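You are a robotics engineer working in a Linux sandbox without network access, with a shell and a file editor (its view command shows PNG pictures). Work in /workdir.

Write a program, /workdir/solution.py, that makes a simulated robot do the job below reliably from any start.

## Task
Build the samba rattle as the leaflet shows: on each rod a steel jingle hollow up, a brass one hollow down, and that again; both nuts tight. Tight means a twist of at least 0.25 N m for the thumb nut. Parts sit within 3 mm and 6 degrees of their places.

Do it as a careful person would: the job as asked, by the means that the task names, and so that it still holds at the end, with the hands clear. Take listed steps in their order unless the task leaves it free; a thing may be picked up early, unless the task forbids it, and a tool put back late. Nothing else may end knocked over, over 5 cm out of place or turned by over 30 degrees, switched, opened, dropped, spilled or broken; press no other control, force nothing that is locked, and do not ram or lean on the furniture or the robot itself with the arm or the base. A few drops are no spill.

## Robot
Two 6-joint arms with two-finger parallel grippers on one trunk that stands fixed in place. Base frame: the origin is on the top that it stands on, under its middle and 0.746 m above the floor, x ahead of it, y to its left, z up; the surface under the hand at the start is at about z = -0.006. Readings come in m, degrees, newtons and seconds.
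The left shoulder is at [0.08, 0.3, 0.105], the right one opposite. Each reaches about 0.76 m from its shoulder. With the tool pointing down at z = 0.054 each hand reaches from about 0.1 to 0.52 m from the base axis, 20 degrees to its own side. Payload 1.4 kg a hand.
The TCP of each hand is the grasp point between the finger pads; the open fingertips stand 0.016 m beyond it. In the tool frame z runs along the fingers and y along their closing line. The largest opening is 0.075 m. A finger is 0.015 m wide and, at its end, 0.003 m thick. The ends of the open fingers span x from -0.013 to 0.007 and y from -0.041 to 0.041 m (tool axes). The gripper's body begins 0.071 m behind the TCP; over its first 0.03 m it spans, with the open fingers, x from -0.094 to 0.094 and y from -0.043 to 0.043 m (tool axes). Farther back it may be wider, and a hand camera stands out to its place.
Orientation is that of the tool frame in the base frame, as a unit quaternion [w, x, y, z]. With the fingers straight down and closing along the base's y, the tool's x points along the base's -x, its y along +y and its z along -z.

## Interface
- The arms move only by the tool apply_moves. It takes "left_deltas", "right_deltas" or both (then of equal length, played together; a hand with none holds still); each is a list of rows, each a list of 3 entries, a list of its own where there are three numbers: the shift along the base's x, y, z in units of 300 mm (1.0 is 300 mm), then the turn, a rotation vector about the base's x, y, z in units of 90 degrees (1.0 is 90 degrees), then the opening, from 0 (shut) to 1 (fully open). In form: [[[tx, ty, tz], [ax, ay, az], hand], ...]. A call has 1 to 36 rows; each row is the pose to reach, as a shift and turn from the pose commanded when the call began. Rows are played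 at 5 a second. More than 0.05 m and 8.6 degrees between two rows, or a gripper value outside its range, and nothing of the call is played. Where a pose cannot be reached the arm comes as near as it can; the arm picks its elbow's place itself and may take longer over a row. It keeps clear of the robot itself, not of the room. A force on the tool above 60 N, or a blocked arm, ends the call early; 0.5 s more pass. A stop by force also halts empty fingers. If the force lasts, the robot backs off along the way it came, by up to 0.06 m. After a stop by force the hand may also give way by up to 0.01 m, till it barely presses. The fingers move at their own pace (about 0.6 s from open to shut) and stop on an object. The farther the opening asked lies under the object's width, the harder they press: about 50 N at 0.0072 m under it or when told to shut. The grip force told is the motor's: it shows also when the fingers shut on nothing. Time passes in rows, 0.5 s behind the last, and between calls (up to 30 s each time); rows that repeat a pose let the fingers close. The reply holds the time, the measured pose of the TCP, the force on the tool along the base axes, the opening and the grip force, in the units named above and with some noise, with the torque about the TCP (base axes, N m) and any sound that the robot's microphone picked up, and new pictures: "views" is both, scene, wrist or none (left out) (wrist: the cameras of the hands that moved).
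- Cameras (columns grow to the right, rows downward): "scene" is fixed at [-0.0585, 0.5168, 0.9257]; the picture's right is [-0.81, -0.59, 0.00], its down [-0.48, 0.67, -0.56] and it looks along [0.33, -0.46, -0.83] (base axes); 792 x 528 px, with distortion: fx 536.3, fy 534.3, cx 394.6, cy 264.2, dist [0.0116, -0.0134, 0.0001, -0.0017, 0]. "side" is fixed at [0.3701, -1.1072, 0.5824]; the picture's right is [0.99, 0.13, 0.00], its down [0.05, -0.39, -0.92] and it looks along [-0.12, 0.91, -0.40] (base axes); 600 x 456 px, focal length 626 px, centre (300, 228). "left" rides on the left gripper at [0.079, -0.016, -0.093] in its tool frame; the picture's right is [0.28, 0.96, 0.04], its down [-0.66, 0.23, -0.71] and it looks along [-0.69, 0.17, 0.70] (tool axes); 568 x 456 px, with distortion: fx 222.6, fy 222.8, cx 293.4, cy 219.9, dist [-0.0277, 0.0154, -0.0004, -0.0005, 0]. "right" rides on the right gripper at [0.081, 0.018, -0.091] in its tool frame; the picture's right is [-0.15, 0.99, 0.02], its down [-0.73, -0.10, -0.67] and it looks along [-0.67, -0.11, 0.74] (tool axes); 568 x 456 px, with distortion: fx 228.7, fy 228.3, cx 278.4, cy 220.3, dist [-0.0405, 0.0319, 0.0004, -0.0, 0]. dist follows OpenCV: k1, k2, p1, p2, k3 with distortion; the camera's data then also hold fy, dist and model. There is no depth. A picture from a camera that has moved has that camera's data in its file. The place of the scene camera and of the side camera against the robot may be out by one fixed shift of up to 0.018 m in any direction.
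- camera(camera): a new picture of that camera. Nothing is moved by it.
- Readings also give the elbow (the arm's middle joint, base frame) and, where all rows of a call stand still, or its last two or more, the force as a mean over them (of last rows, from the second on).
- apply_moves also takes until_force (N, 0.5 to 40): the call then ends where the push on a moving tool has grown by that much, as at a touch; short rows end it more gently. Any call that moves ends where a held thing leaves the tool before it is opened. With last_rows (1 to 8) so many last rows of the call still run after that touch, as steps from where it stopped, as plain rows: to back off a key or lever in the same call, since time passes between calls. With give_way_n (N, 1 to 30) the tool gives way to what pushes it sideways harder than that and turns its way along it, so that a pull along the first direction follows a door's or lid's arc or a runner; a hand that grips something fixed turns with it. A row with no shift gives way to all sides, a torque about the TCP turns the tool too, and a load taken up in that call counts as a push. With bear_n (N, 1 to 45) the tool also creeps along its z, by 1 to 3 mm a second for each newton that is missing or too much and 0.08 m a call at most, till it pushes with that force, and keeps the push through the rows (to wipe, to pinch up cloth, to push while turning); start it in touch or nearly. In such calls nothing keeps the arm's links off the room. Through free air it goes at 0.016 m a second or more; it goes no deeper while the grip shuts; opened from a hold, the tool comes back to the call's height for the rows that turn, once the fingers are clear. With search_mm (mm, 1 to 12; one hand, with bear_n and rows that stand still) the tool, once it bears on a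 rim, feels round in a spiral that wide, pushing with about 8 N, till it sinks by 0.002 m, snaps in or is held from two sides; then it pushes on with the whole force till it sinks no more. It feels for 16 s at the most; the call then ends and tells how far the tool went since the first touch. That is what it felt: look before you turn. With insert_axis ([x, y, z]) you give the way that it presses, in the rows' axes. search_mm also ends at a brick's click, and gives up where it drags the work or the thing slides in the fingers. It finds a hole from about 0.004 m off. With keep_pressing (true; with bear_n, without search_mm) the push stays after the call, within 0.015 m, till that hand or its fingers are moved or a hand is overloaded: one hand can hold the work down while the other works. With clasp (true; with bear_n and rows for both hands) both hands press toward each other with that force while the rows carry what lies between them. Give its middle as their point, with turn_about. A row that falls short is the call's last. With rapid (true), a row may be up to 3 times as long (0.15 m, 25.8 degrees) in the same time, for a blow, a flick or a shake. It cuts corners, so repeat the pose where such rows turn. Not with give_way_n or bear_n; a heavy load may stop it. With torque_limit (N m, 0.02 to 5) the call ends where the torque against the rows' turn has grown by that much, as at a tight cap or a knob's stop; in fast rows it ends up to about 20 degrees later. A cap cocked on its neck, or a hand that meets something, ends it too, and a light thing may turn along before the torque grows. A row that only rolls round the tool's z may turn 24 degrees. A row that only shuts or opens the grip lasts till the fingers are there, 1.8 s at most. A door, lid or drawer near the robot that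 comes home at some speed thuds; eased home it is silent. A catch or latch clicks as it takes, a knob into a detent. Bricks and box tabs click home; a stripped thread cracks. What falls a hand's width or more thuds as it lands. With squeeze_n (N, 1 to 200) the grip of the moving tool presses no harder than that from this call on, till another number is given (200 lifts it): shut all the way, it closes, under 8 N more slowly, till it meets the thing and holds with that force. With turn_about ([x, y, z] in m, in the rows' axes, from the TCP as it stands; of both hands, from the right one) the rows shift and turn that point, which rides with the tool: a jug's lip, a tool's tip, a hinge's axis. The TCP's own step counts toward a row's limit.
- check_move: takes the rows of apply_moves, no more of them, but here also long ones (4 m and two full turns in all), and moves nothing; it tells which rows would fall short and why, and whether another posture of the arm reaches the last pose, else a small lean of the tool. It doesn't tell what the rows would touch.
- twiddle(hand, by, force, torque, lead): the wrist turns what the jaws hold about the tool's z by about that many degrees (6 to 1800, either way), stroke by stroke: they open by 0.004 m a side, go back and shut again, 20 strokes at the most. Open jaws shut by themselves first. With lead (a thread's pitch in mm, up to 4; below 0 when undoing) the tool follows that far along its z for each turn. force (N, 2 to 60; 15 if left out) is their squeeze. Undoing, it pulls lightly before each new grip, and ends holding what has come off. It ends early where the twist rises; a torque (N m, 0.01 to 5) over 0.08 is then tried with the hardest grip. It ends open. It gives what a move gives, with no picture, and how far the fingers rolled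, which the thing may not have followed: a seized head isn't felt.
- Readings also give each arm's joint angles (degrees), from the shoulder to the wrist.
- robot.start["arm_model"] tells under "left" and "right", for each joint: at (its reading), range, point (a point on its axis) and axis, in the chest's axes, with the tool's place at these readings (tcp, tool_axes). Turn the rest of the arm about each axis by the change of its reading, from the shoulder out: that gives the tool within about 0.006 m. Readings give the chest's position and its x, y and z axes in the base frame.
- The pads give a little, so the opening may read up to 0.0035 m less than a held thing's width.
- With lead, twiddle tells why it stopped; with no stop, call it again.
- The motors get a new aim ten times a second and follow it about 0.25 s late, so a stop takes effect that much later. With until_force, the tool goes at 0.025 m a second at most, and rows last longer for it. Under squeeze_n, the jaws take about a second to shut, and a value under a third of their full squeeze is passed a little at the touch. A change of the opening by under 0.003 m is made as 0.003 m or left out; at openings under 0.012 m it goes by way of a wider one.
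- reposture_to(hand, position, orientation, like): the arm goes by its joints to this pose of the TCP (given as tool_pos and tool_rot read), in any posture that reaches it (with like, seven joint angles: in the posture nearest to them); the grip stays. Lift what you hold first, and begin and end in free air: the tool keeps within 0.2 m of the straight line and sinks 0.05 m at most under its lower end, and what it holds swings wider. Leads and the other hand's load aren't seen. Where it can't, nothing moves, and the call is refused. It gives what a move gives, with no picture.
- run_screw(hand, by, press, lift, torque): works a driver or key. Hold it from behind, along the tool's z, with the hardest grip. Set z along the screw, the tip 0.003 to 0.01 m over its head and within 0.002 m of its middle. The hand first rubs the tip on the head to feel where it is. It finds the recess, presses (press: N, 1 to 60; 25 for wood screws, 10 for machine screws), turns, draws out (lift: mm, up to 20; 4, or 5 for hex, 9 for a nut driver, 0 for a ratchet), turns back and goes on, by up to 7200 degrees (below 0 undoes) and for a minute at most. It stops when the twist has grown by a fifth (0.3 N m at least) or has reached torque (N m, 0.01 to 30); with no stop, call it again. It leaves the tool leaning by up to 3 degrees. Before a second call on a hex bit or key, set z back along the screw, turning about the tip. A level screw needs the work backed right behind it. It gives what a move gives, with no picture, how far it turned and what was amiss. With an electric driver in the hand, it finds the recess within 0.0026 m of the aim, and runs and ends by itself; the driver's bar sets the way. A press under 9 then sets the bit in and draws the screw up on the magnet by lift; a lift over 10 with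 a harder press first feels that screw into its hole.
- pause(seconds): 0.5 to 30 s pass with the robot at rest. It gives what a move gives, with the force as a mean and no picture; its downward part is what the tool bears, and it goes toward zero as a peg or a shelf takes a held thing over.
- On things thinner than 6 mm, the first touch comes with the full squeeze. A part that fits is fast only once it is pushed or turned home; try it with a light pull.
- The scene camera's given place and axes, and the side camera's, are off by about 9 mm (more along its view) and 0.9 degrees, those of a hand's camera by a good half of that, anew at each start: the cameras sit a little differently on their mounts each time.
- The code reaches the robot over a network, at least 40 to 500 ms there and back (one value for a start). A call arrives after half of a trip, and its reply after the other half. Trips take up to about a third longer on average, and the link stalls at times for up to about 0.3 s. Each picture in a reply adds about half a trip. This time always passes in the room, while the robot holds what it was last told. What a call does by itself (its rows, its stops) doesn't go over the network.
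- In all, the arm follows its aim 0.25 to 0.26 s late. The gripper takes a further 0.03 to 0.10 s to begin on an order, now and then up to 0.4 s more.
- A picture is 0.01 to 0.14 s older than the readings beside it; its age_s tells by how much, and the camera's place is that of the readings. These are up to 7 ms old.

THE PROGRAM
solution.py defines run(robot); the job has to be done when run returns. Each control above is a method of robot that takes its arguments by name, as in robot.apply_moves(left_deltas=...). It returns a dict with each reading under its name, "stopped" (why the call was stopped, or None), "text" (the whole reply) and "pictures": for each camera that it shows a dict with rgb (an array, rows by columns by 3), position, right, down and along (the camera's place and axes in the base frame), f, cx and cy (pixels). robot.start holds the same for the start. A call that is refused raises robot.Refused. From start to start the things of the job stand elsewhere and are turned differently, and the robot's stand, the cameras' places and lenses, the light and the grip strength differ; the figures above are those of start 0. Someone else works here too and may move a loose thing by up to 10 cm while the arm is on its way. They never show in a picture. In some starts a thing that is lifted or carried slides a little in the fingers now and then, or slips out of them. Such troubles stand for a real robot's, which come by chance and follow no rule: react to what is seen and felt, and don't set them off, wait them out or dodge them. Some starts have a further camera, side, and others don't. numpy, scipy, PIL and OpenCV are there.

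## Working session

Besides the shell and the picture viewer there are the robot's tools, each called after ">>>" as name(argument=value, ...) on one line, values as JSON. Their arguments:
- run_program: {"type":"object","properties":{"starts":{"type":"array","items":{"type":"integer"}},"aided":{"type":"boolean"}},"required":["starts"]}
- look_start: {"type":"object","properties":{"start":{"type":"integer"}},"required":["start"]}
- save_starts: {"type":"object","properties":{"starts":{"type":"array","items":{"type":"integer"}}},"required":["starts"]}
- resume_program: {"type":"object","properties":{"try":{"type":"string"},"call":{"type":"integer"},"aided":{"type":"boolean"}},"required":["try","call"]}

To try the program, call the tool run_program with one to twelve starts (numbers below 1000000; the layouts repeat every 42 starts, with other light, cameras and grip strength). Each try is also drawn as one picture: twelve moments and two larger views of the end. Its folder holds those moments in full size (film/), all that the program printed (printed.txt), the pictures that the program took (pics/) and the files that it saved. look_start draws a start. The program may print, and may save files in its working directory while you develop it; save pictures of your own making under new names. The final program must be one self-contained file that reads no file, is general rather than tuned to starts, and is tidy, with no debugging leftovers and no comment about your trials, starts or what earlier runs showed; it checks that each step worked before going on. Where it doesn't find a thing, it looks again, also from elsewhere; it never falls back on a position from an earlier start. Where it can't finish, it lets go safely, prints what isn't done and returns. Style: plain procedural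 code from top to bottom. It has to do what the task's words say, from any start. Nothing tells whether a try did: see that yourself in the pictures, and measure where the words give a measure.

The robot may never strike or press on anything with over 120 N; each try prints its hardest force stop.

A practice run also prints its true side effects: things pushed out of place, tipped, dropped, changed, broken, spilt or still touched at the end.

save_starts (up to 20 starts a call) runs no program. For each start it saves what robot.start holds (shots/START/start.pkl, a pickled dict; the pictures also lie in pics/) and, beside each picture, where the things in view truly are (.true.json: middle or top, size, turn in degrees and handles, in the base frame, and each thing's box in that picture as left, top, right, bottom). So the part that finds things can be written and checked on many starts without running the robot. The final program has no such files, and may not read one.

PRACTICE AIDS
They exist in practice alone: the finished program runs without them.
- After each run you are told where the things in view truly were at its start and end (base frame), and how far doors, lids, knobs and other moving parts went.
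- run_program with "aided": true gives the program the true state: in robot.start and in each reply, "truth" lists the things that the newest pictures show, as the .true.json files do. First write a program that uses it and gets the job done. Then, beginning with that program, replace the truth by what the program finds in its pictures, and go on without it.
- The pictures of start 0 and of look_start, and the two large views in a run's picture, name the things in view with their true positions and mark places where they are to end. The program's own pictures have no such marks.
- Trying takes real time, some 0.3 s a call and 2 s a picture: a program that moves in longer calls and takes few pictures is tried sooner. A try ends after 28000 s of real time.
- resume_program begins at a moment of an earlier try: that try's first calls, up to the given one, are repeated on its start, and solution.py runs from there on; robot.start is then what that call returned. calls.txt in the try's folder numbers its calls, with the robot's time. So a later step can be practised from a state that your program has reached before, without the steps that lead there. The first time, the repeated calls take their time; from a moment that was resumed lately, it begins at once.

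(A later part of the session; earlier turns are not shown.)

```bash
cd /workdir && cat src/70_work.py
```

```text
# ---------------------------------------------------------------- close looks

SLIDES = np.arange(-10, 10.1, 0.5) * MM    # how far a part may have slid in the fingers


def see_part(arm, part, most):
    """Look at a loose part again and correct its place by up to so many mm. Gives how well it was seen."""
    view = look(arm)
    place, support = fitted_near([view], part.kind, [part.place], most, 1)
    note("part", step_between(part.place, place) * SHOW, round(support, 2))  # dev
    sketch(view, (part.kind, place))  # dev
    if support > 0.25:
        part.place = place
    return support


def see_held(job, view):
    """Find how the part sits in the fingers, and blank it out of the view."""
    inner = SimpleNamespace(**{**vars(view), "mask": hand_mask(view, holding=True)})
    shape, gripped = SHAPES[job.kind], view.tool @ job.first_grasp
    across = unit(np.cross(gripped[:3, 3] - view.camera[:3, 3], view.tool[:3, 1]))
    guesses = [(0, gripped)]
    for tilt in (0, -8, 8, -16, 16):
        tipped = gripped @ pose(axes=rot([0, tilt * DEG, 0]))
        guesses.append((0.13 if tilt else 0.03, searched([inner], shape, [tipped], SLIDES[:, None] * across)))
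    unmoved = on_edges(inner, shape, view.tool @ job.grasp)    # a clearer look before counts as long as it still fits
    best = max(0.15, unmoved + np.clip((job.clearness - unmoved) / 2, 0, 0.15))
    for doubt, guess in guesses:
        slide = 1 * MM + 0.4 * norm(guess[:3, 3] - gripped[:3, 3])
        spread = np.array([slide, 0.25 * MM, slide, 0.5 * DEG, 2 * DEG, (15 if job.kind == "nut" else 0.5) * DEG])
        place, support = fitted([inner], shape, guess, spread)
        worth = on_edges(inner, shape, place) - doubt
        if support > 0.2 and worth > best:
            best, job.clearness, job.grasp = worth, worth, inverse(view.tool) @ place
    note("held", step_between(job.first_grasp, job.grasp) * SHOW, round(lean(view.tool @ job.grasp) / DEG, 1), round(best, 2))  # dev
    sketch(view, (job.kind, view.tool @ job.grasp))  # dev
    outline = pixels(view, carry(view.tool @ job.grasp, np.clip(BODIES[job.kind], -0.08, 0.13)))
    cv2.fillConvexPoly(view.mask, cv2.convexHull(outline.round().astype(np.int32)), 0)


def see_on_pin(views, frame, kind, x, seat):
    """The pose of a part that should be on the pin at x, at its seat or higher up, or None."""
    guess = frame @ pose([x * MM, 0, seat])
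    near, heights = best_views(views, guess) or views, np.arange(-1, (PIN_TOP[kind] - MOUTH[kind] - seat) / MM)
    guess = searched(near, SHAPES[kind], [raised(guess, up * MM) for up in heights[1::3]], corners(*[(-1, 0, 1)] * 3))
    place, support = fitted(near, SHAPES[kind], guess, leeway(0.3, 1.5, 2, 15 if kind == "nut" else 0.5))
    note("on pin", step_between(frame @ pose([x * MM, 0, seat]), place) * SHOW, round(support, 2))  # dev
    sketch(views[-1], (kind, place))  # dev
    return place if support > 0.25 else None


def check_seat(shop, views):
    """Make sure that the newest part is down on its pin."""
    part, frame = shop.built[-1], seek_frame(shop, views)
    place = see_on_pin(views, frame, part.kind, part.place[0, 3] / MM, part.place[2, 3])
    require(place is not None, "it is not on the frame")
    require((inverse(frame @ part.place) @ place)[2, 3] < (8 if part.kind == "sleeve" else 4) * MM, "it is not down")


def look_over(shop, postures=SURVEY):
    """Pictures of the whole table. A hand that holds something only looks from where it is."""
    views = [look(arm) for arm in shop.arms if holding(arm)]
    for arm in shop.arms:
        if not holding(arm):
            rise(arm)
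            park(shop, arm.other)
            arm.grip, arm.load = FULL_OPENING, np.zeros((0, 4))
            travel(shop, arm, SURVEY[0])
            views += sweep(arm, [*postures, *side_looks(shop, arm)])
    return views


# ---------------------------------------------------------------- taking and fitting parts

# Where a part is tried on its pin: in mm along the camera's view, and across it at the rail's far end.
PECKS = MM * np.array([[0, 0], [0, 1.5], [-1.2, 0], [0, -1.5], [1.2, 0], [0, 0], [-1.2, 1.5], [1.2, -1.5], [-2.4, 0],
                       [2.4, 0], [0, 2.8], [-1.2, -1.5], [1.2, 1.5], [0, -2.8], [-3.6, 0], [3.6, 0]])
RAIL_GRIPS = MM * np.array([0, -40, 40, -114, 114])    # clear of the cross bars of its stand
BLUR = 0.6 * MM    # a held part looks this much nearer than it is


def close_on(job, place, press=0):
    """Grip the part that is at this pose, and note its pose in the tool frame."""
    arm = job.arm
    set_grip(arm, WIDTH[job.kind] - 8 * MM, press)
    require(holding(arm), "the fingers closed on nothing")
    require(arm.opening < WIDTH[job.kind] + 4 * MM, "the fingers closed on something wider")
    job.grasp = job.first_grasp = inverse(tool_now(arm)) @ place
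    job.grasp[1, 3] = job.clearness = 0
    note("gripped", round(arm.opening / MM, 1), arm.reply[arm.side + "_grip_force"], job.grasp[:3, 3] / MM)  # dev


def take(shop, job):
    """Pick the part up. Beside one that lies flat, the fingertips press lightly on the table."""
    arm, part, kind = job.arm, job.part, job.kind
    pitch = pitch_for(job.take[2])
    flat = norm(grip_point(kind, part.place, pitch) - UP * HELD_AT[kind]) > 0.1 * MM
    arm.grip = WIDTH[kind] + 30 * MM
    come_over(shop, arm, job.take, job.take[2, 3] + 50 * MM)
    if see_part(arm, part, 12) < 0.33:
        shop.empty.append(part.place)
        raise RuntimeError("it is not where it was")
    arm.grip = WIDTH[kind] + 13 * MM
    job.take = pose(part.place[:3, 3] - carry(job.take, job.within)) @ job.take
    straight(arm, raised(job.take, clearing(kind)))
    bring(arm, job.within, part.place[:3, 3] + UP * clearing(kind), 2 * MM)
    require(apart(tool_now(arm), job.take) < 4 * MM, "the hand did not get over it")
    straight(arm, raised(job.take, 3 * MM * flat), 6 * MM)
    require(tool_now(arm)[2, 3] < job.take[2, 3] + (8 + 3 * flat) * MM, "the fingers met something")
    see_part(arm, part, 3)
    bring(arm, job.within, part.place[:3, 3] + UP * 3 * MM * flat, 1 * MM)
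    if flat:
        straight(arm, raised(tool_now(arm), -4 * MM), 3 * MM, press=2.5)
    close_on(job, tilted(part.place[:3, 3], bearing_of(tool_now(arm)), job.slant - pitch), 2.5 * flat)
    shop.loose = [other for other in shop.loose if other is not part]
    if kind in ("rail", "frame"):
        arm.load = columns_of(kind, np.eye(4))[::4]
        arm.load[:, :3] = carry(job.grasp, arm.load[:, :3])
    rise(arm)


def gauge(shop, job, along=4, across=3):
    """Measure the held part and the pin's tip. The rail hides the frame, except in a wide look."""
    require(holding(job.arm), "it slipped out of the fingers")
    view = look(job.arm)
    see_held(job, view)
    blur = BLUR * (job.kind != "rail") * np.clip(1 + job.slant / (45 * DEG), 0, 1)
    job.mouth = carry(job.grasp, [blur, 0, MOUTH[job.kind]])
    if job.kind != "rail" or along > 4:
        job.frame = find_frame(shop, [view], [shop.frame], along, across)
    job.tip = carry(job.frame, [job.x * MM, 0, PIN_TOP[job.kind]])
    return view


def depth_on_pin(job):
    return job.tip[2] - carry(tool_now(job.arm), job.mouth)[2]


def tipping(job):
    """How far the part has turned in the fingers."""
    return lean(inverse(job.first_grasp) @ job.grasp)


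def hovering(job, gap):
    """The tool pose that has the held part level, with its hole this far over the pin."""
    bearing = bearing_of(job.leave)
    if job.kind == "rail":
        bearing += wrapped(2 * (heading(job.frame[:3, 0]) - bearing)) / 2
    upright = (job.grasp if job.kind == "rail" or tipping(job) > 4 * DEG else job.first_grasp)[:3, 2]
    for extra in np.arange(0, 16, 2) * DEG:
        tool = hand_pose(job.tip + UP * gap, job.mouth, bearing, pitch_for(upright) + extra)
        if job.kind == "rail" or joints_for(job.arm, tool) is not None:
            break
    return tool


def line_up(shop, job, aside, turn):
    """Bring the hole close over the pin's tip, or this far aside of where the tip is seen."""
    arm = job.arm
    for _ in range(4):
        tool = gauge(shop, job).tool
        levers = jacobian(arm, arm.joints, job.mouth)
        target = job.tip + aside + levers[:3, 1] / levers[2, 1] * 4 * MM
        miss = target - carry(tool, job.mouth)
        skew = wrapped(2 * (heading(job.frame[:3, 0]) + turn - heading((tool @ job.grasp)[:3, 0]))) / 2
        skew *= job.kind == "rail"
        note("miss", miss / MM, round(skew / DEG, 2))  # dev
        if norm(miss[:2]) < 0.6 * MM and abs(miss[2]) < 2 * MM and abs(skew) < 0.25 * DEG:
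            return
        if abs(skew) > 0.15 * DEG:
            nudge(arm, skew / levers[5, 5] * np.eye(6)[5])
        bring(arm, job.mouth, target, 0.4 * MM)
    require(norm(miss[:2]) < 3 * MM, "the hand does not get over the pin")


def sight_past_rail(shop, job):
    """Hold the rail aside for a look at the frame."""
    aside = rot(UP * bearing_of(job.leave)) @ [-95 * MM, -55 * MM * np.sign(job.arm.mount[1, 3]), 45 * MM]
    straight(job.arm, raised(job.leave, 45 * MM))
    straight(job.arm, pose(aside) @ job.leave)
    gauge(shop, job, 100, 8)
    straight(job.arm, hovering(job, 20 * MM))


def thread_on(shop, job):
    """Get the pin's tip into the held part's hole, by light pecks."""
    arm, planned, error = job.arm, shop.frame, np.zeros(3)
    ahead = rot(UP * bearing_of(job.leave))
    standing_back = np.clip(job.slant / DEG - 24, 0, 20) * 2.5 * MM    # or a pitched camera looks over the frame
    come_over(shop, arm, pose(-standing_back * ahead[:, 0]) @ job.leave, CARRY_HEIGHT)
    for count, (along, across) in enumerate(PECKS):
        if job.kind == "rail" and count % 5 == 0:
            sight_past_rail(shop, job)
        elif count == 0:
            gauge(shop, job, 100, 8)
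        require(apart(shop.frame, planned) < 14 * MM, "the frame has moved")
        require(tipping(job) < 14 * DEG, "it has tipped in the fingers")
        if depth_on_pin(job) < -12 * MM or lean(tool_now(arm) @ job.grasp) > 6 * DEG:
            straight(arm, hovering(job, 11 * MM))
        line_up(shop, job, error + ahead @ [along, across / 2, 0], across / (212 * MM))
        sink(arm, job.mouth, 10 * MM - error[2] - depth_on_pin(job))
        ray = job.tip - gauge(shop, job).camera[:3, 3]
        note("sunk", (job.tip - carry(tool_now(arm), job.mouth)) @ ahead / MM, arm.reply[arm.side + "_ft_force"])  # dev
        if depth_on_pin(job) > 5 * MM:
            return
        if job.kind != "rail":    # a touch at an unexpected height shows that the distance was misjudged
            error = -0.5 * np.clip(depth_on_pin(job), -2 * MM, 2 * MM) * unit(ray) / min(unit(ray)[2], -0.6)
        sink(arm, job.mouth, -5 * MM)
    raise RuntimeError("it did not go on")


def slide_down(job):
    """Lower the threaded part along its pin, with small hops where it catches."""
    arm = job.arm
    bottom = raised(tool_now(arm), depth_on_pin(job) - DEPTH[job.kind])
    for hop in range(12):
        aside = pose(rot(UP * 2.4 * hop) @ [0.4 * MM * np.sqrt(hop), 0, 0])
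        if hop:
            straight(arm, aside @ at_height(bottom, tool_now(arm)[2, 3] + 3 * MM), press=0)
        straight(arm, aside @ bottom, 6 * MM, press=1)
        note("down", (job.tip - carry(tool_now(arm), job.mouth)) / MM, arm.reply[arm.side + "_ft_force"])  # dev
        if depth_on_pin(job) > DEPTH[job.kind] - 3.5 * MM or not holding(arm):
            return
    require(job.kind != "rail", "it catches on the posts")


def let_go(arm, width=0):
    """Open the fingers and rise. What is still held high up is first lowered until it meets something."""
    if holding(arm) and tool_now(arm)[2, 3] > CARRY_HEIGHT - 15 * MM:
        straight(arm, at_height(tool_now(arm), 25 * MM), until_force=8)
    set_grip(arm, max(width, arm.opening * holding(arm)) + 13 * MM)
    arm.load = np.zeros((0, 4))
    rise(arm, 45 * MM)


def put_down(shop, job, tool, place):
    """Bring the held part down to a place on the table or on a peg, with the tool in the pose for that."""
    arm = job.arm
    come_over(shop, arm, tool, tool[2, 3] + 40 * MM)
    straight(arm, raised(tool, 20 * MM))
    require(holding(arm), "it slipped out of the fingers")
    centre, spot = job.grasp[:3, 3], place[:3, 3]
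    for along in PECKS[:, 0] if on_peg(job.kind, place) else [0]:
        bring(arm, centre, spot + rot(UP * bearing_of(tool)) @ [along, 0, 15 * MM], 0.4 * MM)
        straight(arm, raised(tool_now(arm), -16 * MM), 4 * MM, press=0)
        note("back", (carry(tool_now(arm), centre) - spot) / MM)  # dev
        if carry(tool_now(arm), centre)[2] < spot[2] + 3 * MM:
            return


def succeeds(what, step, *arguments):
    """Do a step, and say what went wrong if it fails."""
    try:
        step(*arguments)
    except RuntimeError as trouble:
        print(f"{what}: {trouble}")
        note("TROUBLE", trouble)  # dev
        return False
    return True


def put_on(shop, job):
    thread_on(shop, job)
    slide_down(job)


def deliver(shop, job):
    """Bring a part down on its pin, from another side if need be, or else back to where it was."""
    take(shop, job)
    for attempt in range(3):
        if succeeds(job.kind, put_on, shop, job):
            return
        require(holding(job.arm), "it has to be found again")
        rise(job.arm, 45 * MM)
        shop.failed.append((job.arm, job.leave))
        succeeds("frame", seek_frame, shop, look_over(shop))
        job.leave = best_stance(shop, job, on_pin(shop, job.kind, job.x), job.lift, 40, job.within)[1]
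        if job.leave is None or tipping(job) > 10 * DEG:
            break
    put_down(shop, job, job.take, job.part.place)
    raise RuntimeError("it was put back")


def receive(job, offered):
    """Close in on a part that the other hand holds out, and grip it."""
    part = SimpleNamespace(kind=job.kind, place=offered)
    for gap, most in (22 * MM, 8), (0, 3):
        require(holding(job.arm.other), "it slipped out of the fingers")
        see_part(job.arm, part, most)
        part.place = pose(np.clip((part.place - offered)[:3, 3], -5 * MM, 5 * MM)) @ offered
        straight(job.arm, part.place @ hand_pose(UP * gap, job.within, 0, 0), 6 * MM)
    close_on(job, part.place)


def hand_over(shop, first, second):
    """Pass a part from hand to hand, so that the second one has it the other way up. Gives the job that holds it."""
    giver, taker = first.arm, second.arm
    offered = tilted([0.27, 0, 0.28], giver.mirror * np.pi / 2, -np.pi / 2)
    tools = (offered @ pose(axes=rot(UP * giver.mirror * np.pi / 2)) @ inverse(first.grasp),
             offered @ hand_pose(UP * 50 * MM, second.within, 0, 0))
    taker.grip = WIDTH[first.kind] + 25 * MM
    for arm, tool, roll in zip((giver, taker), tools, (90, 0)):
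        joints = joints_for(arm, tool, np.array([22, -18, 135, -25, 22, roll]) * DEG)
        require(joints is not None, "the hands cannot meet")
        travel(shop, arm, joints)
        arm.rest = joints
    job = second if succeeds(first.kind, receive, second, offered) else first
    free = job.arm.other
    set_grip(free, WIDTH[job.kind] + 25 * MM)
    straight(free, tool_now(free) @ pose(-UP * 50 * MM))
    free.rest = FOLDED
    park(shop, free)
    job.arm.rest = FOLDED
    return job


def turn_over(shop, part):
    """Lay a part that is upside down on a bare place, the right way up."""
    first = plan_move(shop, part, None, 0, np.pi + PITCHES[:3])
    require(first.arm, "no hand can take it")
    first.leave, first.target = first.take, part.place
    second = SimpleNamespace(arm=first.arm.other, kind=part.kind, part=part, slant=0, within=UP * 10 * MM, leave=None)
    for place in free_places(shop, part):
        if second.leave is None:
            second.target = at_height(place, max(place[2, 3], 6 * MM))
            second.leave = best_stance(shop, second, second.target, clearing(part.kind), 3, second.within)[1]
    require(second.leave is not None, "there is no place to lay it")
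    take(shop, first)
    job = hand_over(shop, first, second)
    put_down(shop, job, job.leave, job.target)


def lay_ready(shop, part, x=None):
    """Lay a part where and how it can be fitted on the pin at x, or the frame where both hands can work on it."""
    if lean(part.place) > 112 * DEG:
        return turn_over(shop, part)
    slants = PITCHES[:3] if part.kind == "frame" else PITCHES
    grips = RAIL_GRIPS if part.kind == "rail" else [0]
    require(any(plan_move(shop, part, None, 0, slants, grip).arm for grip in grips), "no hand can take it")
    for place in free_places(shop, part):
        if x is None or plan_fitting(shop, SimpleNamespace(kind=part.kind, place=place), x).cost < 8:
            job = min((plan_move(shop, part, place, clearing(part.kind), slants, grip) for grip in grips),
                      key=lambda plan: plan.cost)
            if job.arm:
                note("LAY", part.kind, job.arm.side, job.dbg, place[:3, 3] / MM)  # dev
                take(shop, job)
                return put_down(shop, job, job.leave, place)
    raise RuntimeError("no hand can take it to a better place")


def clear_away(shop):
    """Take both hands off the work, the one that is higher first."""
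    for arm in sorted(shop.arms, key=lambda arm: -tool_now(arm)[2, 3]):
        if holding(arm):
            let_go(arm)
        arm.rest = FOLDED
        park(shop, arm)


def add_part(shop, kind, pins, seat):
    """Put a loose part of this kind on one of the pins, and tell on which."""
    for _ in range(8):
        job, parts = next_job(shop, kind, pins), in_turn(shop, kind)
        if job is None:
            if parts:
                succeeds(kind, lay_ready, shop, parts[0], pins[0])
                clear_away(shop)
            views = look_over(shop, SURVEY if parts else CLOSE_SURVEY)
        else:
            note("PLAN", kind, job.x, job.arm.side, job.dbg)  # dev
            delivered = succeeds(kind, deliver, shop, job)
            let_go(job.arm, WIDTH[kind])
            shop.built.append(SimpleNamespace(kind=kind, place=pose([job.x * MM, 0, seat])))
            if delivered and succeeds(kind, check_seat, shop, [look(job.arm)]):
                return job.x
            views = look_over(shop)
            if succeeds(kind, check_seat, shop, views):
                return job.x
            shop.built.pop()
            shop.failed.append((job.arm, job.take))
        take_stock(shop, views)
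        checkpoint(shop)  # dev
    raise RuntimeError(f"a {kind} could not be fitted")
```

```bash
cd /workdir && cat src/10_base.py src/20_arm.py src/80_nuts.py src/90_run.py
```

```text
"""Build the samba rattle: twelve jingles, two sleeves, the top rail and two thumb nuts.

Lengths are in metres and angles in radians. Poses are 4 x 4 matrices in the base frame,
shifted so that the table top is at z = 0.
"""
from collections import Counter
from itertools import combinations, product
from types import SimpleNamespace

import cv2
import numpy as np
from scipy.optimize import least_squares, linear_sum_assignment
from scipy.spatial.transform import Rotation

MM = 0.001
DEG = np.pi / 180
UP = np.array([0.0, 0.0, 1.0])


# ---------------------------------------------------------------- poses

def norm(vectors):
    return np.linalg.norm(vectors, axis=-1)


def unit(vectors):
    return vectors / np.maximum(norm(vectors), 1e-12)[..., None]


def rot(vector):
    return cv2.Rodrigues(np.array(vector, float))[0]


def pose(place=(0, 0, 0), axes=np.eye(3)):
    matrix = np.eye(4)
    matrix[:3, :3], matrix[:3, 3] = axes, place
    return matrix


def tilted(place, bearing, angle):
    """The pose at a place whose z axis leans by this angle toward the bearing."""
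    return pose(place, rot(UP * bearing) @ rot([0, angle, 0]))


def inverse(frame):
    return pose(-frame[:3, 3] @ frame[:3, :3], frame[:3, :3].T)


def carry(frame, points):
    return np.asarray(points, float) @ frame[:3, :3].T + frame[:3, 3]


def turn_about(point, vector):
    turn = rot(vector)
    return pose(point - turn @ point, turn)


def nudged(frame, step):
    """The pose shifted by step[:3] and turned about its own origin by step[3:]."""
    return pose(frame[:3, 3] + step[:3], rot(step[3:]) @ frame[:3, :3])


def step_between(first, second):
    turn = Rotation.from_matrix(second[:3, :3] @ first[:3, :3].T).as_rotvec()
    return np.concatenate([second[:3, 3] - first[:3, 3], turn])


def alike(first, second, distance, angle):
    return norm(step_between(first, second) / np.repeat([distance, angle], 3)) < 1


def raised(frame, height):
    return pose(UP * height) @ frame


def at_height(frame, height):
    return raised(frame, height - frame[2, 3])


def apart(first, second):
    """The level distance between two poses."""
    return norm(first[:2, 3] - second[:2, 3])


def heading(vector):
    return np.arctan2(vector[1], vector[0])


def wrapped(angle):
    return (angle + np.pi) % (2 * np.pi) - np.pi


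def bearing_of(tool):
    """The level direction in which a hand and its camera face."""
    return heading(np.cross(tool[:3, 1], UP))


def lean(frame):
    """The angle between a pose's z axis and the vertical."""
    return np.arccos(np.clip(frame[2, 2], -1, 1))


# ---------------------------------------------------------------- the arm's model

JOINTS = [0, 1, 3, 4, 5, 6]
FULL_OPENING = 75 * MM
FOLDED = np.array([-20, -16, 104, 85, 90, 0]) * DEG            # out of the other arm's way
HAND_CENTRE = np.array([-40, 0, -116]) * MM                    # of mass, in the tool frame
SAG = np.array([0, 1.2, 0, 1.6, 2.0, 0]) * DEG                 # per metre of the hand's lever
SLACK = np.array([0, 0.05, 0, 0.18, 0.14, 0.14]) * DEG         # gear play that gravity takes up
BACKLASH = np.array([0.16, 0.03, 0, 0.02, 0.06, 0.05]) * DEG   # gear play that motion takes up
FRICTION = np.array([0.25, 0.58, 0.58, 0.43, 0.47, 0.38]) * DEG  # a joint trails its aim by this
MOST_DRAG = np.array([0.9, 0.9, 0.9, 1.8, 1.8, 1.8]) * DEG     # and by this much more at worst
STIFFNESS = np.array([80, 80, 80, 12, 10, 8])                  # N m per radian

# An arm's errors: six joint offsets, then shift and turn of its base, then of its tool.
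ERROR_MEAN = np.r_[0, 0.5 * DEG, 0.5 * DEG, np.zeros(7), -1 * DEG, 0, -0.7 * MM, 0, -1.2 * MM, 0, -0.24 * DEG, 0]
ERROR_SPREAD = np.r_[np.array([0.6, 0.6, 0.6, 4, 3, 3]) * DEG, np.full(3, 40 * MM),
                     np.array([0.3, 0.6, 0.01]) * DEG, np.full(3, 0.4 * MM), np.full(3, 0.2 * DEG)]


def read_pose(reply, side):
    w, x, y, z = reply[side + "_tool_rot"]
    return pose(reply[side + "_tool_pos"], Rotation.from_quat([x, y, z, w]).as_matrix())


def make_arm(robot, side):
    model = robot.start["arm_model"][side]
    chest = pose(robot.start["chest position"], np.array(robot.start["chest axes"]).T)
    tool_axes = Rotation.from_matrix(np.array(model["tool_axes"]).T).as_matrix()
    arm = SimpleNamespace(
        robot=robot, side=side, mirror=1 if side == "left" else -1,
        zero=np.radians(model["at"])[JOINTS], limits=np.radians(model["range"])[JOINTS],
        points=carry(chest, model["point"])[JOINTS],
        axes=unit(np.array(model["axis"])[JOINTS] @ chest[:3, :3].T),
        tool=chest @ pose(model["tcp"], tool_axes),
        errors=ERROR_MEAN.copy(), play=np.zeros(6), drag=np.zeros(6), grip=FULL_OPENING,
        balance=np.float32(1), load=np.zeros((0, 4)), rest=FOLDED)
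    arm.joints = arm.zero
    take_readings(arm, robot.start)
    arm.aim = arm.joints
    picture = robot.start["pictures"][side]
    camera_axes = Rotation.from_matrix(np.array([picture["right"], picture["down"], picture["along"]]).T)
    arm.mount = inverse(read_pose(robot.start, side)) @ pose(picture["position"], camera_axes.as_matrix())
    return arm


def chain(arm, joints):
    """The tool's pose and the joints' axes and places for a flawless arm."""
    link, axes, points = np.eye(4), [], []
    for axis, point, angle in zip(arm.axes, arm.points, joints - arm.zero):
        axes.append(link[:3, :3] @ axis)
        points.append(carry(link, point))
        link = link @ turn_about(point, axis * angle)
    return link @ arm.tool, np.array(axes), np.array(points)


def jacobian(arm, joints, point=(0, 0, 0)):
    """How a point of the tool shifts and how the tool turns with each joint."""
    tool, axes, points = chain(arm, joints)
    return np.vstack([np.cross(axes, carry(tool, point) - points).T, axes.T])


def true_pose(arm, joints, errors=None):
    """Where the tool really is at these joint readings."""
    errors = arm.errors if errors is None else errors
    tool, axes, points = chain(arm, joints)
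    reach = carry(tool, HAND_CENTRE) - points
    lever = reach[:, 0] * axes[:, 1] - reach[:, 1] * axes[:, 0]
    bent = joints + errors[:6] + SAG * lever + SLACK * np.tanh(lever / 0.01)
    return nudged(np.eye(4), errors[6:12]) @ chain(arm, bent)[0] @ nudged(np.eye(4), errors[12:])


def tool_now(arm):
    return true_pose(arm, arm.joints + arm.play)


def joints_for(arm, goal, seed=None, margin=0.7 * DEG):
    """The joint readings that put the tool at the goal, or None if it is out of reach."""
    if seed is None:
        bearing = heading(carry(goal, HAND_CENTRE) - arm.points[0])
        roll = heading(rot(-UP * bearing) @ np.cross(goal[:3, 1], UP))
        seed = np.array([-arm.mirror * bearing, 0.3, 1.5, 1.1, np.pi / 2, arm.mirror * roll])
    joints = seed
    for _ in range(20):
        miss = step_between(true_pose(arm, joints), goal)
        if norm(miss) < 2e-5:
            inside = (joints > arm.limits[:, 0] + margin) & (joints < arm.limits[:, 1] - margin)
            return joints if inside.all() else None
        change = np.linalg.lstsq(jacobian(arm, joints), miss, rcond=1e-3)[0]
        joints = joints + change * min(1, 0.5 / np.abs(change).max())
    return None


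def take_readings(arm, reply):
    """Merge the joint angles and the tool pose of a reply, which are rounded differently."""
    joints = np.radians(reply[arm.side + "_joint angles"])[JOINTS]
    weight = np.repeat([1 / (0.1 * MM), 1 / (0.06 * DEG)], 3)
    slope = jacobian(arm, joints) * weight[:, None]
    miss = step_between(chain(arm, joints)[0], read_pose(reply, arm.side)) * weight
    joints = joints + np.linalg.solve(slope.T @ slope + np.eye(6) / (0.04 * DEG) ** 2, slope.T @ miss)
    arm.play = np.clip(arm.play - (joints - arm.joints), -BACKLASH, BACKLASH)
    arm.joints = joints
    arm.opening = reply[arm.side + "_opening"]
    arm.reply = reply


# ---------------------------------------------------------------- tightening the nuts

TIGHT = 0.45          # N m, with a good margin over what is asked
FIRM = 0.35           # N m, enough where the fingers slip at it stroke after stroke
HOLD = 10             # N on the handle
NUT_SEAT = 82.8 * MM  # where a nut ends
HANDLE = 158          # mm along the frame
TURNED_AT = UP * 11 * MM   # in the tool frame


def plan_hold(shop, arm, x):
    """The tool pose in which shut fingers rest on the handle at x, or None."""
    point, columns = carry(shop.frame, [x * MM, 0, 18 * MM]), obstacles(shop, arm)
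    best = 4, None
    for pitch, turn in product(PITCHES, (0, -30 * DEG, 30 * DEG)):
        cost = (pitch / (30 * DEG)) ** 2 + 0.25 * turn ** 2
        if cost < best[0]:
            tool = hand_pose(point, UP * 16 * MM, heading(point - arm.points[0]) + turn, pitch)
            cost += stance_cost(shop, columns, arm, raised(tool, 12 * MM), 0, 20 * MM)
            best = min(best, (cost, tool), key=lambda stance: stance[0])
    return best[1]


def hold_down(shop, arm, tool):
    """Press on a handle with shut fingers, and stay there."""
    arm.grip = 40 * MM
    come_over(shop, arm, tool, tool[2, 3] + 50 * MM)
    planned = shop.frame
    tool = find_frame(shop, [look(arm)], [planned], 12, 8) @ inverse(planned) @ tool
    arm.grip = 13 * MM
    straight(arm, raised(tool, 12 * MM))
    bring(arm, np.zeros(3), tool[:3, 3] + UP * 10 * MM, 1.5 * MM)
    straight(arm, tool, 4 * MM, press=2)
    arm.rest = arm.joints
    follow(arm, [arm.rest], 4 * MM, press=HOLD)
    note("hold", step_between(tool, tool_now(arm)) * SHOW, arm.reply[arm.side + "_ft_force"])  # dev
    require(norm(tool_now(arm)[:3, 3] - tool[:3, 3]) < 7 * MM, "the other hand did not come to rest on the handle")


def plan_strokes(shop, arm, nut):
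    """The pitch and the first and last bearing of the widest clockwise stroke that has room."""
    centre, columns = carry(shop.frame, nut.place[:3, 3]), obstacles(shop, arm, without=nut)
    bearings = heading(centre - arm.points[0]) + np.arange(90, -91, -15) * DEG
    best = 0, None
    for pitch in PITCHES:
        free = [stance_cost(shop, columns, arm, hand_pose(centre + UP * 8 * MM, TURNED_AT, bearing, pitch),
                            40 * MM, 8 * MM) < 0.8 for bearing in bearings]
        for first, last in combinations(range(len(bearings)), 2):
            worth = (last - first) * np.cos(1.5 * pitch)
            if all(free[first:last + 1]) and worth > best[0]:
                best = worth, SimpleNamespace(arm=arm, pitch=pitch, first=bearings[first], last=bearings[last])
    return best[1]


def swing(stroke, centre, start, end, **options):
    """Turn the hand about the vertical through a point, from one bearing to another."""
    arm, path = stroke.arm, [stroke.arm.joints]
    for bearing in np.linspace(start, end, int(abs(end - start) / (7 * DEG)) + 2):
        path.append(joints_for(arm, hand_pose(centre, TURNED_AT, bearing, stroke.pitch), path[-1], margin=-2 * DEG))
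        require(path[-1] is not None, "the hand cannot turn there")
    ways = np.gradient(path[1:], axis=0)
    return follow(arm, [joints + lead(3 * way) for joints, way in zip(path[1:], ways)], **options)


def wind(stroke, centre):
    """Turn the gripped nut through one stroke, slowly where it resists. Gives the bearing reached and the most twist."""
    arm, bearing, most = stroke.arm, stroke.first, 0
    idle, slow_until, give_up = arm.reply[arm.side + "_torque"][2], bearing - 2 * DEG, stroke.last
    while bearing > give_up and most < TIGHT and holding(arm):
        slowly = bearing > slow_until
        goal = max(bearing - (3 if slowly else 36) * DEG, stroke.last)
        went = swing(stroke, centre, bearing, goal, press=3, torque_limit=1 if slowly else 0.2)
        if not went:    # a stop also ends the other hand's push
            follow(arm.other, [arm.other.rest], 4 * MM, press=HOLD)
        lag = wrapped(bearing_of(tool_now(arm)) - goal)
        twist = min(arm.reply[arm.side + "_torque"][2] - idle, 1.2 * STIFFNESS[5] * lag) * went * holding(arm)
        bearing, most = goal if went else goal + lag, max(most, twist)
        if twist > 0.15 or not went:
            slow_until = bearing - 36 * DEG
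        if twist > FIRM:
            give_up = max(give_up, bearing - 40 * DEG)
        note("wind", round((stroke.first - bearing) / DEG), went, round(lag / DEG, 1), round(arm.reply[arm.side + "_torque"][2] - idle, 2), arm.reply["left_ft_force"], arm.reply["right_ft_force"], round(arm.opening / MM, 1))  # dev
    return bearing + wrapped(bearing_of(tool_now(arm)) - bearing), most


def see_nut(shop, arm, nut):
    """The middle of a nut on its post."""
    views = [look(arm)]
    frame = find_frame(shop, views, [shop.frame], 8, 8)
    place = see_on_pin(views, frame, "nut", nut.place[0, 3] / MM, NUT_SEAT)
    require(place is not None, "it is not on its post")
    nut.place = at_height(nut.place, (inverse(frame) @ place)[2, 3])
    return place[:3, 3]


def tighten(shop, nut):
    """Screw a nut down until it is tight, while the other hand holds the frame by its far handle."""
    x = nut.place[0, 3] / MM
    arm = shop.arms[bool(x * shop.frame[1, 0] < 0)]
    hold = plan_hold(shop, arm.other, -np.sign(x) * HANDLE)
    require(hold is not None, "the other hand cannot hold the frame")
    hold_down(shop, arm.other, hold)
    stroke = plan_strokes(shop, arm, nut)
    require(stroke, "there is no room to turn it")
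    note("STROKE", x, arm.side, round(stroke.pitch / DEG), round((stroke.first - stroke.last) / DEG))  # dev
    arm.grip = WIDTH["nut"] + 15 * MM
    come_over(shop, arm, hand_pose(carry(shop.frame, nut.place[:3, 3]), TURNED_AT, stroke.first, stroke.pitch), 135 * MM)
    home, twists = see_nut(shop, arm, nut), [0]
    for height in (22 * MM, 3 * MM):
        straight(arm, hand_pose(home + UP * height, TURNED_AT, stroke.first, stroke.pitch))
    while twists[-1] < TIGHT and min(twists[-3:]) < FIRM:
        require(len(twists) * (stroke.first - stroke.last) < 10 * 2 * np.pi, "it turns without getting tight")
        if len(twists) > 1:
            swing(stroke, centre + UP * 2 * MM, bearing, stroke.first)
        centre = see_nut(shop, arm, nut)
        bring(arm, TURNED_AT, centre, 1.2 * MM)
        set_grip(arm, WIDTH["nut"] - 9 * MM)
        require(holding(arm) and arm.opening < WIDTH["nut"] + 2 * MM, "the fingers did not close on it")
        homeward = np.clip((home - centre) * [0.4, 0.4, 0], -2 * MM, 2 * MM)
        bearing, twist = wind(stroke, centre + homeward)
        twists.append(twist)
        set_grip(arm, WIDTH["nut"] + 15 * MM)
    straight(arm, raised(tool_now(arm), 30 * MM))
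    see_nut(shop, arm, nut)
    require(nut.place[2, 3] < NUT_SEAT + 4 * MM, "it jams before it is down")


# ---------------------------------------------------------------- the job

# The leaflet's steps: the kind of part, the pins that each get one, and the height at which it sits.
STEPS = [("steel", RODS, 22.3 * MM), ("brass", RODS, 23.3 * MM), ("steel", RODS, 33 * MM), ("brass", RODS, 34 * MM),
         ("sleeve", POSTS, 40 * MM), ("rail", [0], 67.5 * MM), ("nut", POSTS, 89.3 * MM)]


def set_frame_handy(shop):
    """Move the bare frame if the two hands cannot work on it where it stands."""
    for _ in range(2):
        if awkwardness(shop, "frame", shop.frame) > 1:
            succeeds("frame", lay_ready, shop, SimpleNamespace(kind="frame", place=shop.frame))
            clear_away(shop)
            take_stock(shop, look_over(shop))


def make_tight(shop, nut):
    """Tighten a nut, with a fresh look at the frame after each mishap."""
    for _ in range(4):
        tight = succeeds("nut", tighten, shop, nut)
        clear_away(shop)
        if tight:
            shop.tight += 1
            return
        succeeds("frame", seek_frame, shop, look_over(shop))


def run(robot):
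    shop = open_shop(robot)
    try:
        survey(shop)
        set_frame_handy(shop)
        for kind, pins, seat in STEPS:
            checkpoint(shop)  # dev
            pins = list(pins)
            while pins:
                pins.remove(add_part(shop, kind, pins, seat))
        for nut in shop.built[-2:]:
            checkpoint(shop)  # dev
            make_tight(shop, nut)
        require(shop.tight == COUNT["nut"], "a nut could not be tightened")
        print("The rattle is built and both nuts are tight.")
    except (RuntimeError, robot.Refused) as trouble:
        print(f"Not finished: {trouble}.")
        print(f"Parts not fitted: {dict(missing(shop))}. Nuts not tight: {COUNT['nut'] - shop.tight}.")
        clear_away(shop)
```

```bash
cd /workdir && cat dev/n.sh; ls; ls -d */ | head -30; ls runs 2>/dev/null | tail -12
```

```text
#!/bin/bash
# n.sh run from to [pattern]
awk -v a=$2 -v b=$3 '$1>=a && $1<=b' /workdir/runs/$1/notes.txt | grep -E "${4:-.}" | grep -v nudge | cut -c1-${5:-130}
build.sh
dev
pics
runs
shots
solution.py
src
start0
dev/
pics/
runs/
shots/
src/
start0/
027_start150
027_start152
028_start153
028_start154
028_start155
028_start156
028_start157
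028_start158
028_start159
028_start160
028_start189
028_start194
```

```bash
cd /workdir && for s in 153 155 156 157 159 194; do echo "== $s"; grep -E "TROUBLE|LAY" runs/028_start$s/notes.txt | cut -c1-150; done; ls runs/028_start194 runs/028_start194/film | head -40
```

```text
== 153
292 TROUBLE the fingers met something
358 TROUBLE it is not on the frame
403 TROUBLE the hand does not get over the pin
754 TROUBLE the hand did not get there
754 TROUBLE it has to be found again
815 TROUBLE it is not on the frame
== 155
70 LAY frame left (0, 0, 5.44) [120.  20.   0.]
1942 TROUBLE the frame is not where it was
2581 TROUBLE it is not where it was
2640 TROUBLE it is not on the frame
3035 TROUBLE it slipped out of the fingers
3035 TROUBLE it has to be found again
3097 TROUBLE the frame is not where it was
3457 TROUBLE the hand does not get over the pin
== 156
452 TROUBLE the fingers met something
511 TROUBLE it is not on the frame
== 157
525 TROUBLE it did not go on
== 159
426 TROUBLE it is not where it was
494 TROUBLE it is not on the frame
1109 TROUBLE it is not where it was
1176 TROUBLE it is not on the frame
== 194
119 TROUBLE it is not down
868 LAY rail left (0, 0, 0.12) [100.    0.    4.8]
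1043 TROUBLE it catches on the posts
1078 TROUBLE the frame is not where it was
1120 TROUBLE it catches on the posts
1165 TROUBLE it was put back
1231 TROUBLE the frame is not where it was
runs/028_start194:
calls.txt
film
film.png
log.pkl
notes.txt
pics
printed.txt
shop1231.pkl
shop1322.pkl
shop1390.pkl
shop1699.pkl
shop212.pkl
shop364.pkl
shop446.pkl
shop602.pkl
shop61.pkl
shop673.pkl
shop963.pkl
solution.py

runs/028_start194/film:
00_0s.png
01_52s.png
02_140s.png
03_221s.png
04_340s.png
05_520s.png
06_792s.png
07_980s.png
08_1205s.png
09_1482s.png
10_1920s.png
11_2339s.png
```

View /workdir/runs/028_start194/film.png

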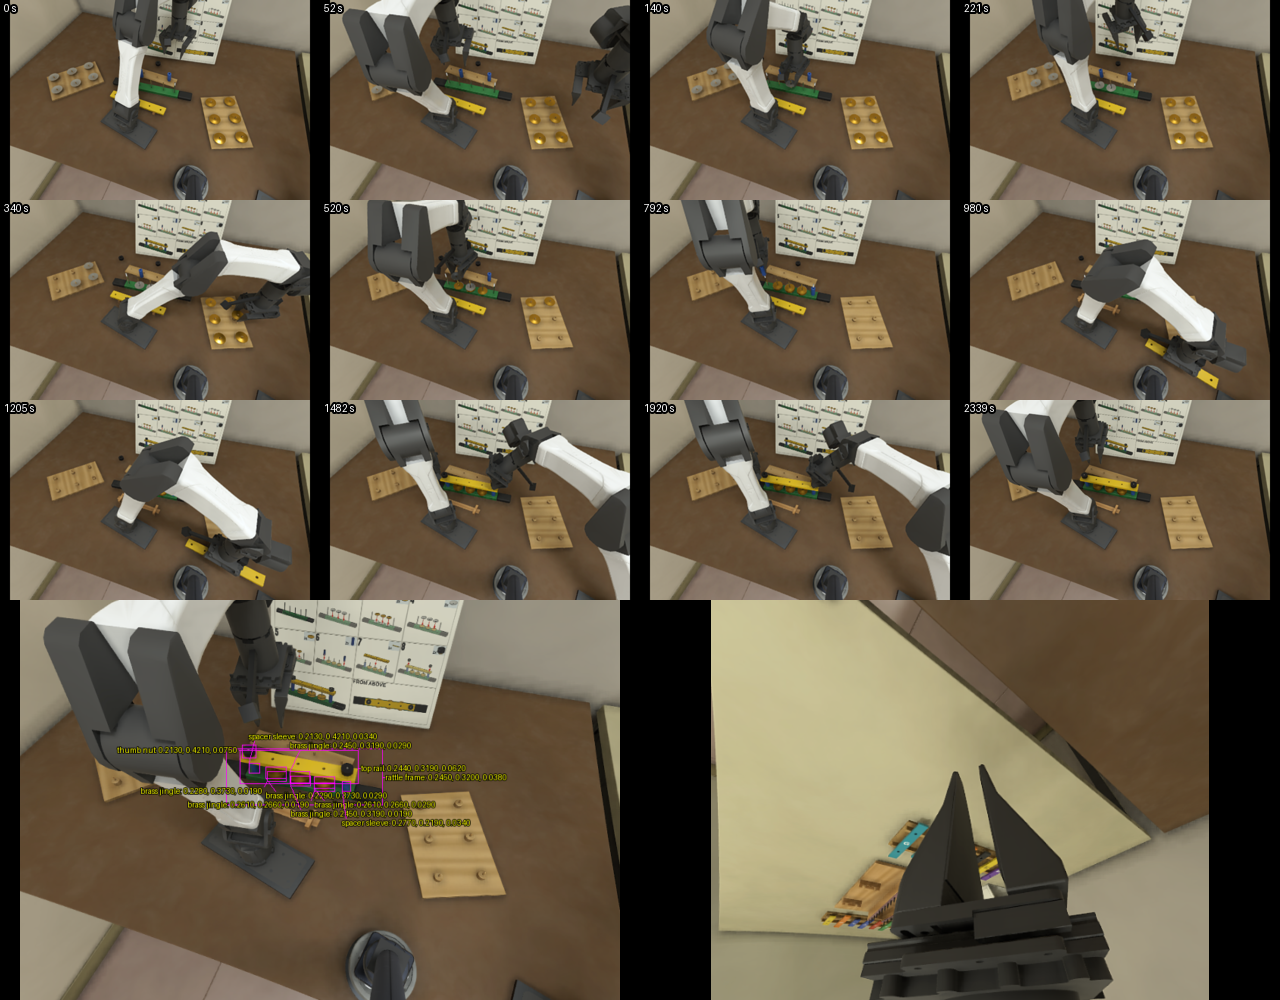

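```bash
cd /workdir && dev/n.sh 028_start194 960 1325 . 150 | head -120
```

```text
963 frame [-0.02 -0.21  0.48  0.16 -0.12  0.02] 0.63
963 find rail [101.19   0.76   4.3 ] 0 0.71
963 find nut [405.55 379.03   9.84] 0 0.8
963 find nut [339.49 565.08  10.88] 0 0.75
963 checkpoint
983 PLAN rail 0 left (0, 0, 0.01)
990 part [15.36 -9.03 -2.71 -0.18 -0.04 -0.09] 0.63
996 part [-0.73  0.37  1.93 -0.03 -0.03  0.04] 0.67
998 gripped 31.3 50.0 [-0.16  0.   12.28]
1010 held [-0.05  0.18  0.03 -0.08 -0.01  0.17] 1.4 0.72
1010 frame [ 1.06  0.52  0.46  0.24 -0.2  -0.05] 0.64
1013 held [-0.05  0.18  0.03 -0.08 -0.01  0.17] 0.2 0.7
1013 miss [ 1.99 -1.53 -4.92] 0.08
1018 held [-0.05  0.18  0.03 -0.08 -0.01  0.17] 0.9 0.7
1018 miss [-0.05  0.01 -0.12] -0.13
1020 held [ 1.68  0.1  -0.17  0.31 -6.36 -0.01] 6.2 0.52
1020 sunk [1.44 0.82 9.29] [-0.7, 0.9, 2.7]
1021 down [ 1.02 -0.69 14.3 ] [1.4, -1.1, 16.6]
1023 down [ 1.25 -1.04 14.51] [1.1, -0.1, 17.7]
1025 down [ 1.39 -0.9  14.64] [1.2, -0.7, 17.0]
1027 down [ 1.45 -1.52 14.67] [0.5, -1.8, 16.6]
1029 down [ 1.52 -1.11 14.47] [0.8, -0.4, 16.2]
1031 down [ 1.3  -1.08 14.57] [0.2, -0.2, 15.5]
1033 down [ 2.   -1.63 14.59] [0.4, -2.2, 15.4]
1035 down [ 1.94 -0.62 14.7 ] [0.9, -1.7, 16.9]
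1037 down [ 1.3  -1.76 14.72] [1.3, -1.7, 16.2]
1039 down [ 1.76 -1.33 14.64] [2.1, -0.3, 16.8]
1041 down [ 1.71 -1.29 14.82] [0.0, -0.6, 15.9]
1043 down [ 1.83 -1.88 14.67] [0.8, -2.5, 17.0]
1043 TROUBLE it catches on the posts
1050 TRAVEL [4.46 6.42 4.28 5.32]
1078 TROUBLE the frame is not where it was
1084 held [-0.22  0.26 -0.01 -0.01 -9.08  0.02] 7.8 0.6
1084 frame [-1.67 -0.8   1.57  0.16  0.2   0.1 ] 0.59
1087 held [-0.22  0.26 -0.01 -0.01 -9.08  0.02] 0.4 0.73
1087 miss [ 1.66  0.39 -5.93] -0.17
1095 held [-0.22  0.26 -0.01 -0.01 -9.08  0.02] 2.1 0.73
1095 miss [-0.05 -0.27 -0.16] 0.02
1097 held [  0.28   0.14  -0.28   0.32 -15.14   0.24] 8.5 0.49
1097 sunk [-0.5  -1.52 11.9 ] [-0.2, -0.5, 1.2]
1098 down [ 0.16  1.02 15.42] [0.5, 3.0, 15.2]
1100 down [ 0.15  1.01 15.35] [-1.1, 2.8, 14.8]
1102 down [ 0.2   1.19 15.44] [0.6, 4.0, 15.1]
1104 down [ 0.08  1.17 15.63] [-1.8, 1.4, 14.8]
1106 down [ 0.41  1.34 15.56] [-0.1, 3.2, 14.5]
1108 down [ 0.15  1.51 15.62] [-1.3, 2.5, 15.2]
1110 down [ 0.29  0.85 15.52] [0.4, 3.2, 15.6]
1112 down [ 0.32  0.98 15.4 ] [0.5, 2.6, 15.2]
1114 down [-0.31  1.06 15.3 ] [0.3, 2.5, 14.4]
1116 down [ 0.16  0.66 15.63] [0.1, 4.8, 14.2]
1118 down [ 0.04  0.86 15.67] [-0.5, 3.0, 16.0]
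1120 down [ 0.23  0.82 15.61] [0.0, 1.2, 15.5]
1120 TROUBLE it catches on the posts
1124 TRAVEL [4.43 6.39 4.25 5.3 ]
1152 frame [ 0.83 -2.31 -0.02  0.19 -0.35 -0.19] 0.34
1165 back [0.03 3.44 1.52]
1165 TROUBLE it was put back
1203 TRAVEL [4.44 6.36 4.28 5.27]
1231 TROUBLE the frame is not where it was
1231 frame [-0.53  0.    0.36  0.12 -0.07  0.23] 0.6
1231 find rail [115.4  -52.67   4.15] 0 0.71
1231 find nut [405.47 379.33   9.82] 0 0.84
1231 find nut [340.47 565.67   9.44] 0 0.67
1231 checkpoint
1275 PLAN rail 0 left (30, 30, 0.52)
1283 part [-0.29 -1.66 -0.31 -0.25  0.04 -0.12] 0.88
1288 part [ 0.52  0.77 -0.02 -0.02  0.09  0.06] 0.86
1290 gripped 31.3 50.4 [ 1.67  0.   14.16]
1303 held [ 0.05  0.12 -0.23  0.37 -0.02 -0.06] 0.7 0.82
1303 frame [-0.17  2.39  1.41  0.62  0.22 -0.32] 0.51
1306 held [ 0.05  0.12 -0.23  0.37 -0.02 -0.06] 0.8 0.8
1306 miss [ 1.63 -0.12 -5.1 ] -0.05
1310 held [ 0.05  0.12 -0.23  0.37 -0.02 -0.06] 2.2 0.81
1310 miss [-0.1   0.3   0.22] 0.09
1312 held [ 0.09  0.12 -0.3   0.38  0.07 -0.07] 7.0 0.84
1312 sunk [-0.73  1.29  9.62] [-0.5, 1.3, -0.4]
1313 down [-0.16  0.69 16.36] [0.6, 3.7, 13.7]
1315 down [ 0.2   0.86 25.34] [-0.1, -0.1, 5.5]
1322 frame [-0.61 -2.01  0.03 -0.07  0.32 -0.2 ] 0.73
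1322 on pin [-0.25  0.66  0.55 -0.05  0.59 -0.02] 0.7
1322 checkpoint
1322 PLAN nut -106 left (0, 0, 0.02)
1325 part [ 0.76 -0.74  1.65 -0.01 -0.01 -9.59] 0.87
```

```bash
cd /workdir && python3 dev/sk.py 028_start194 3 0.8 1010 1018 1020 1084 1095 1097
```

```text
(no output)
```

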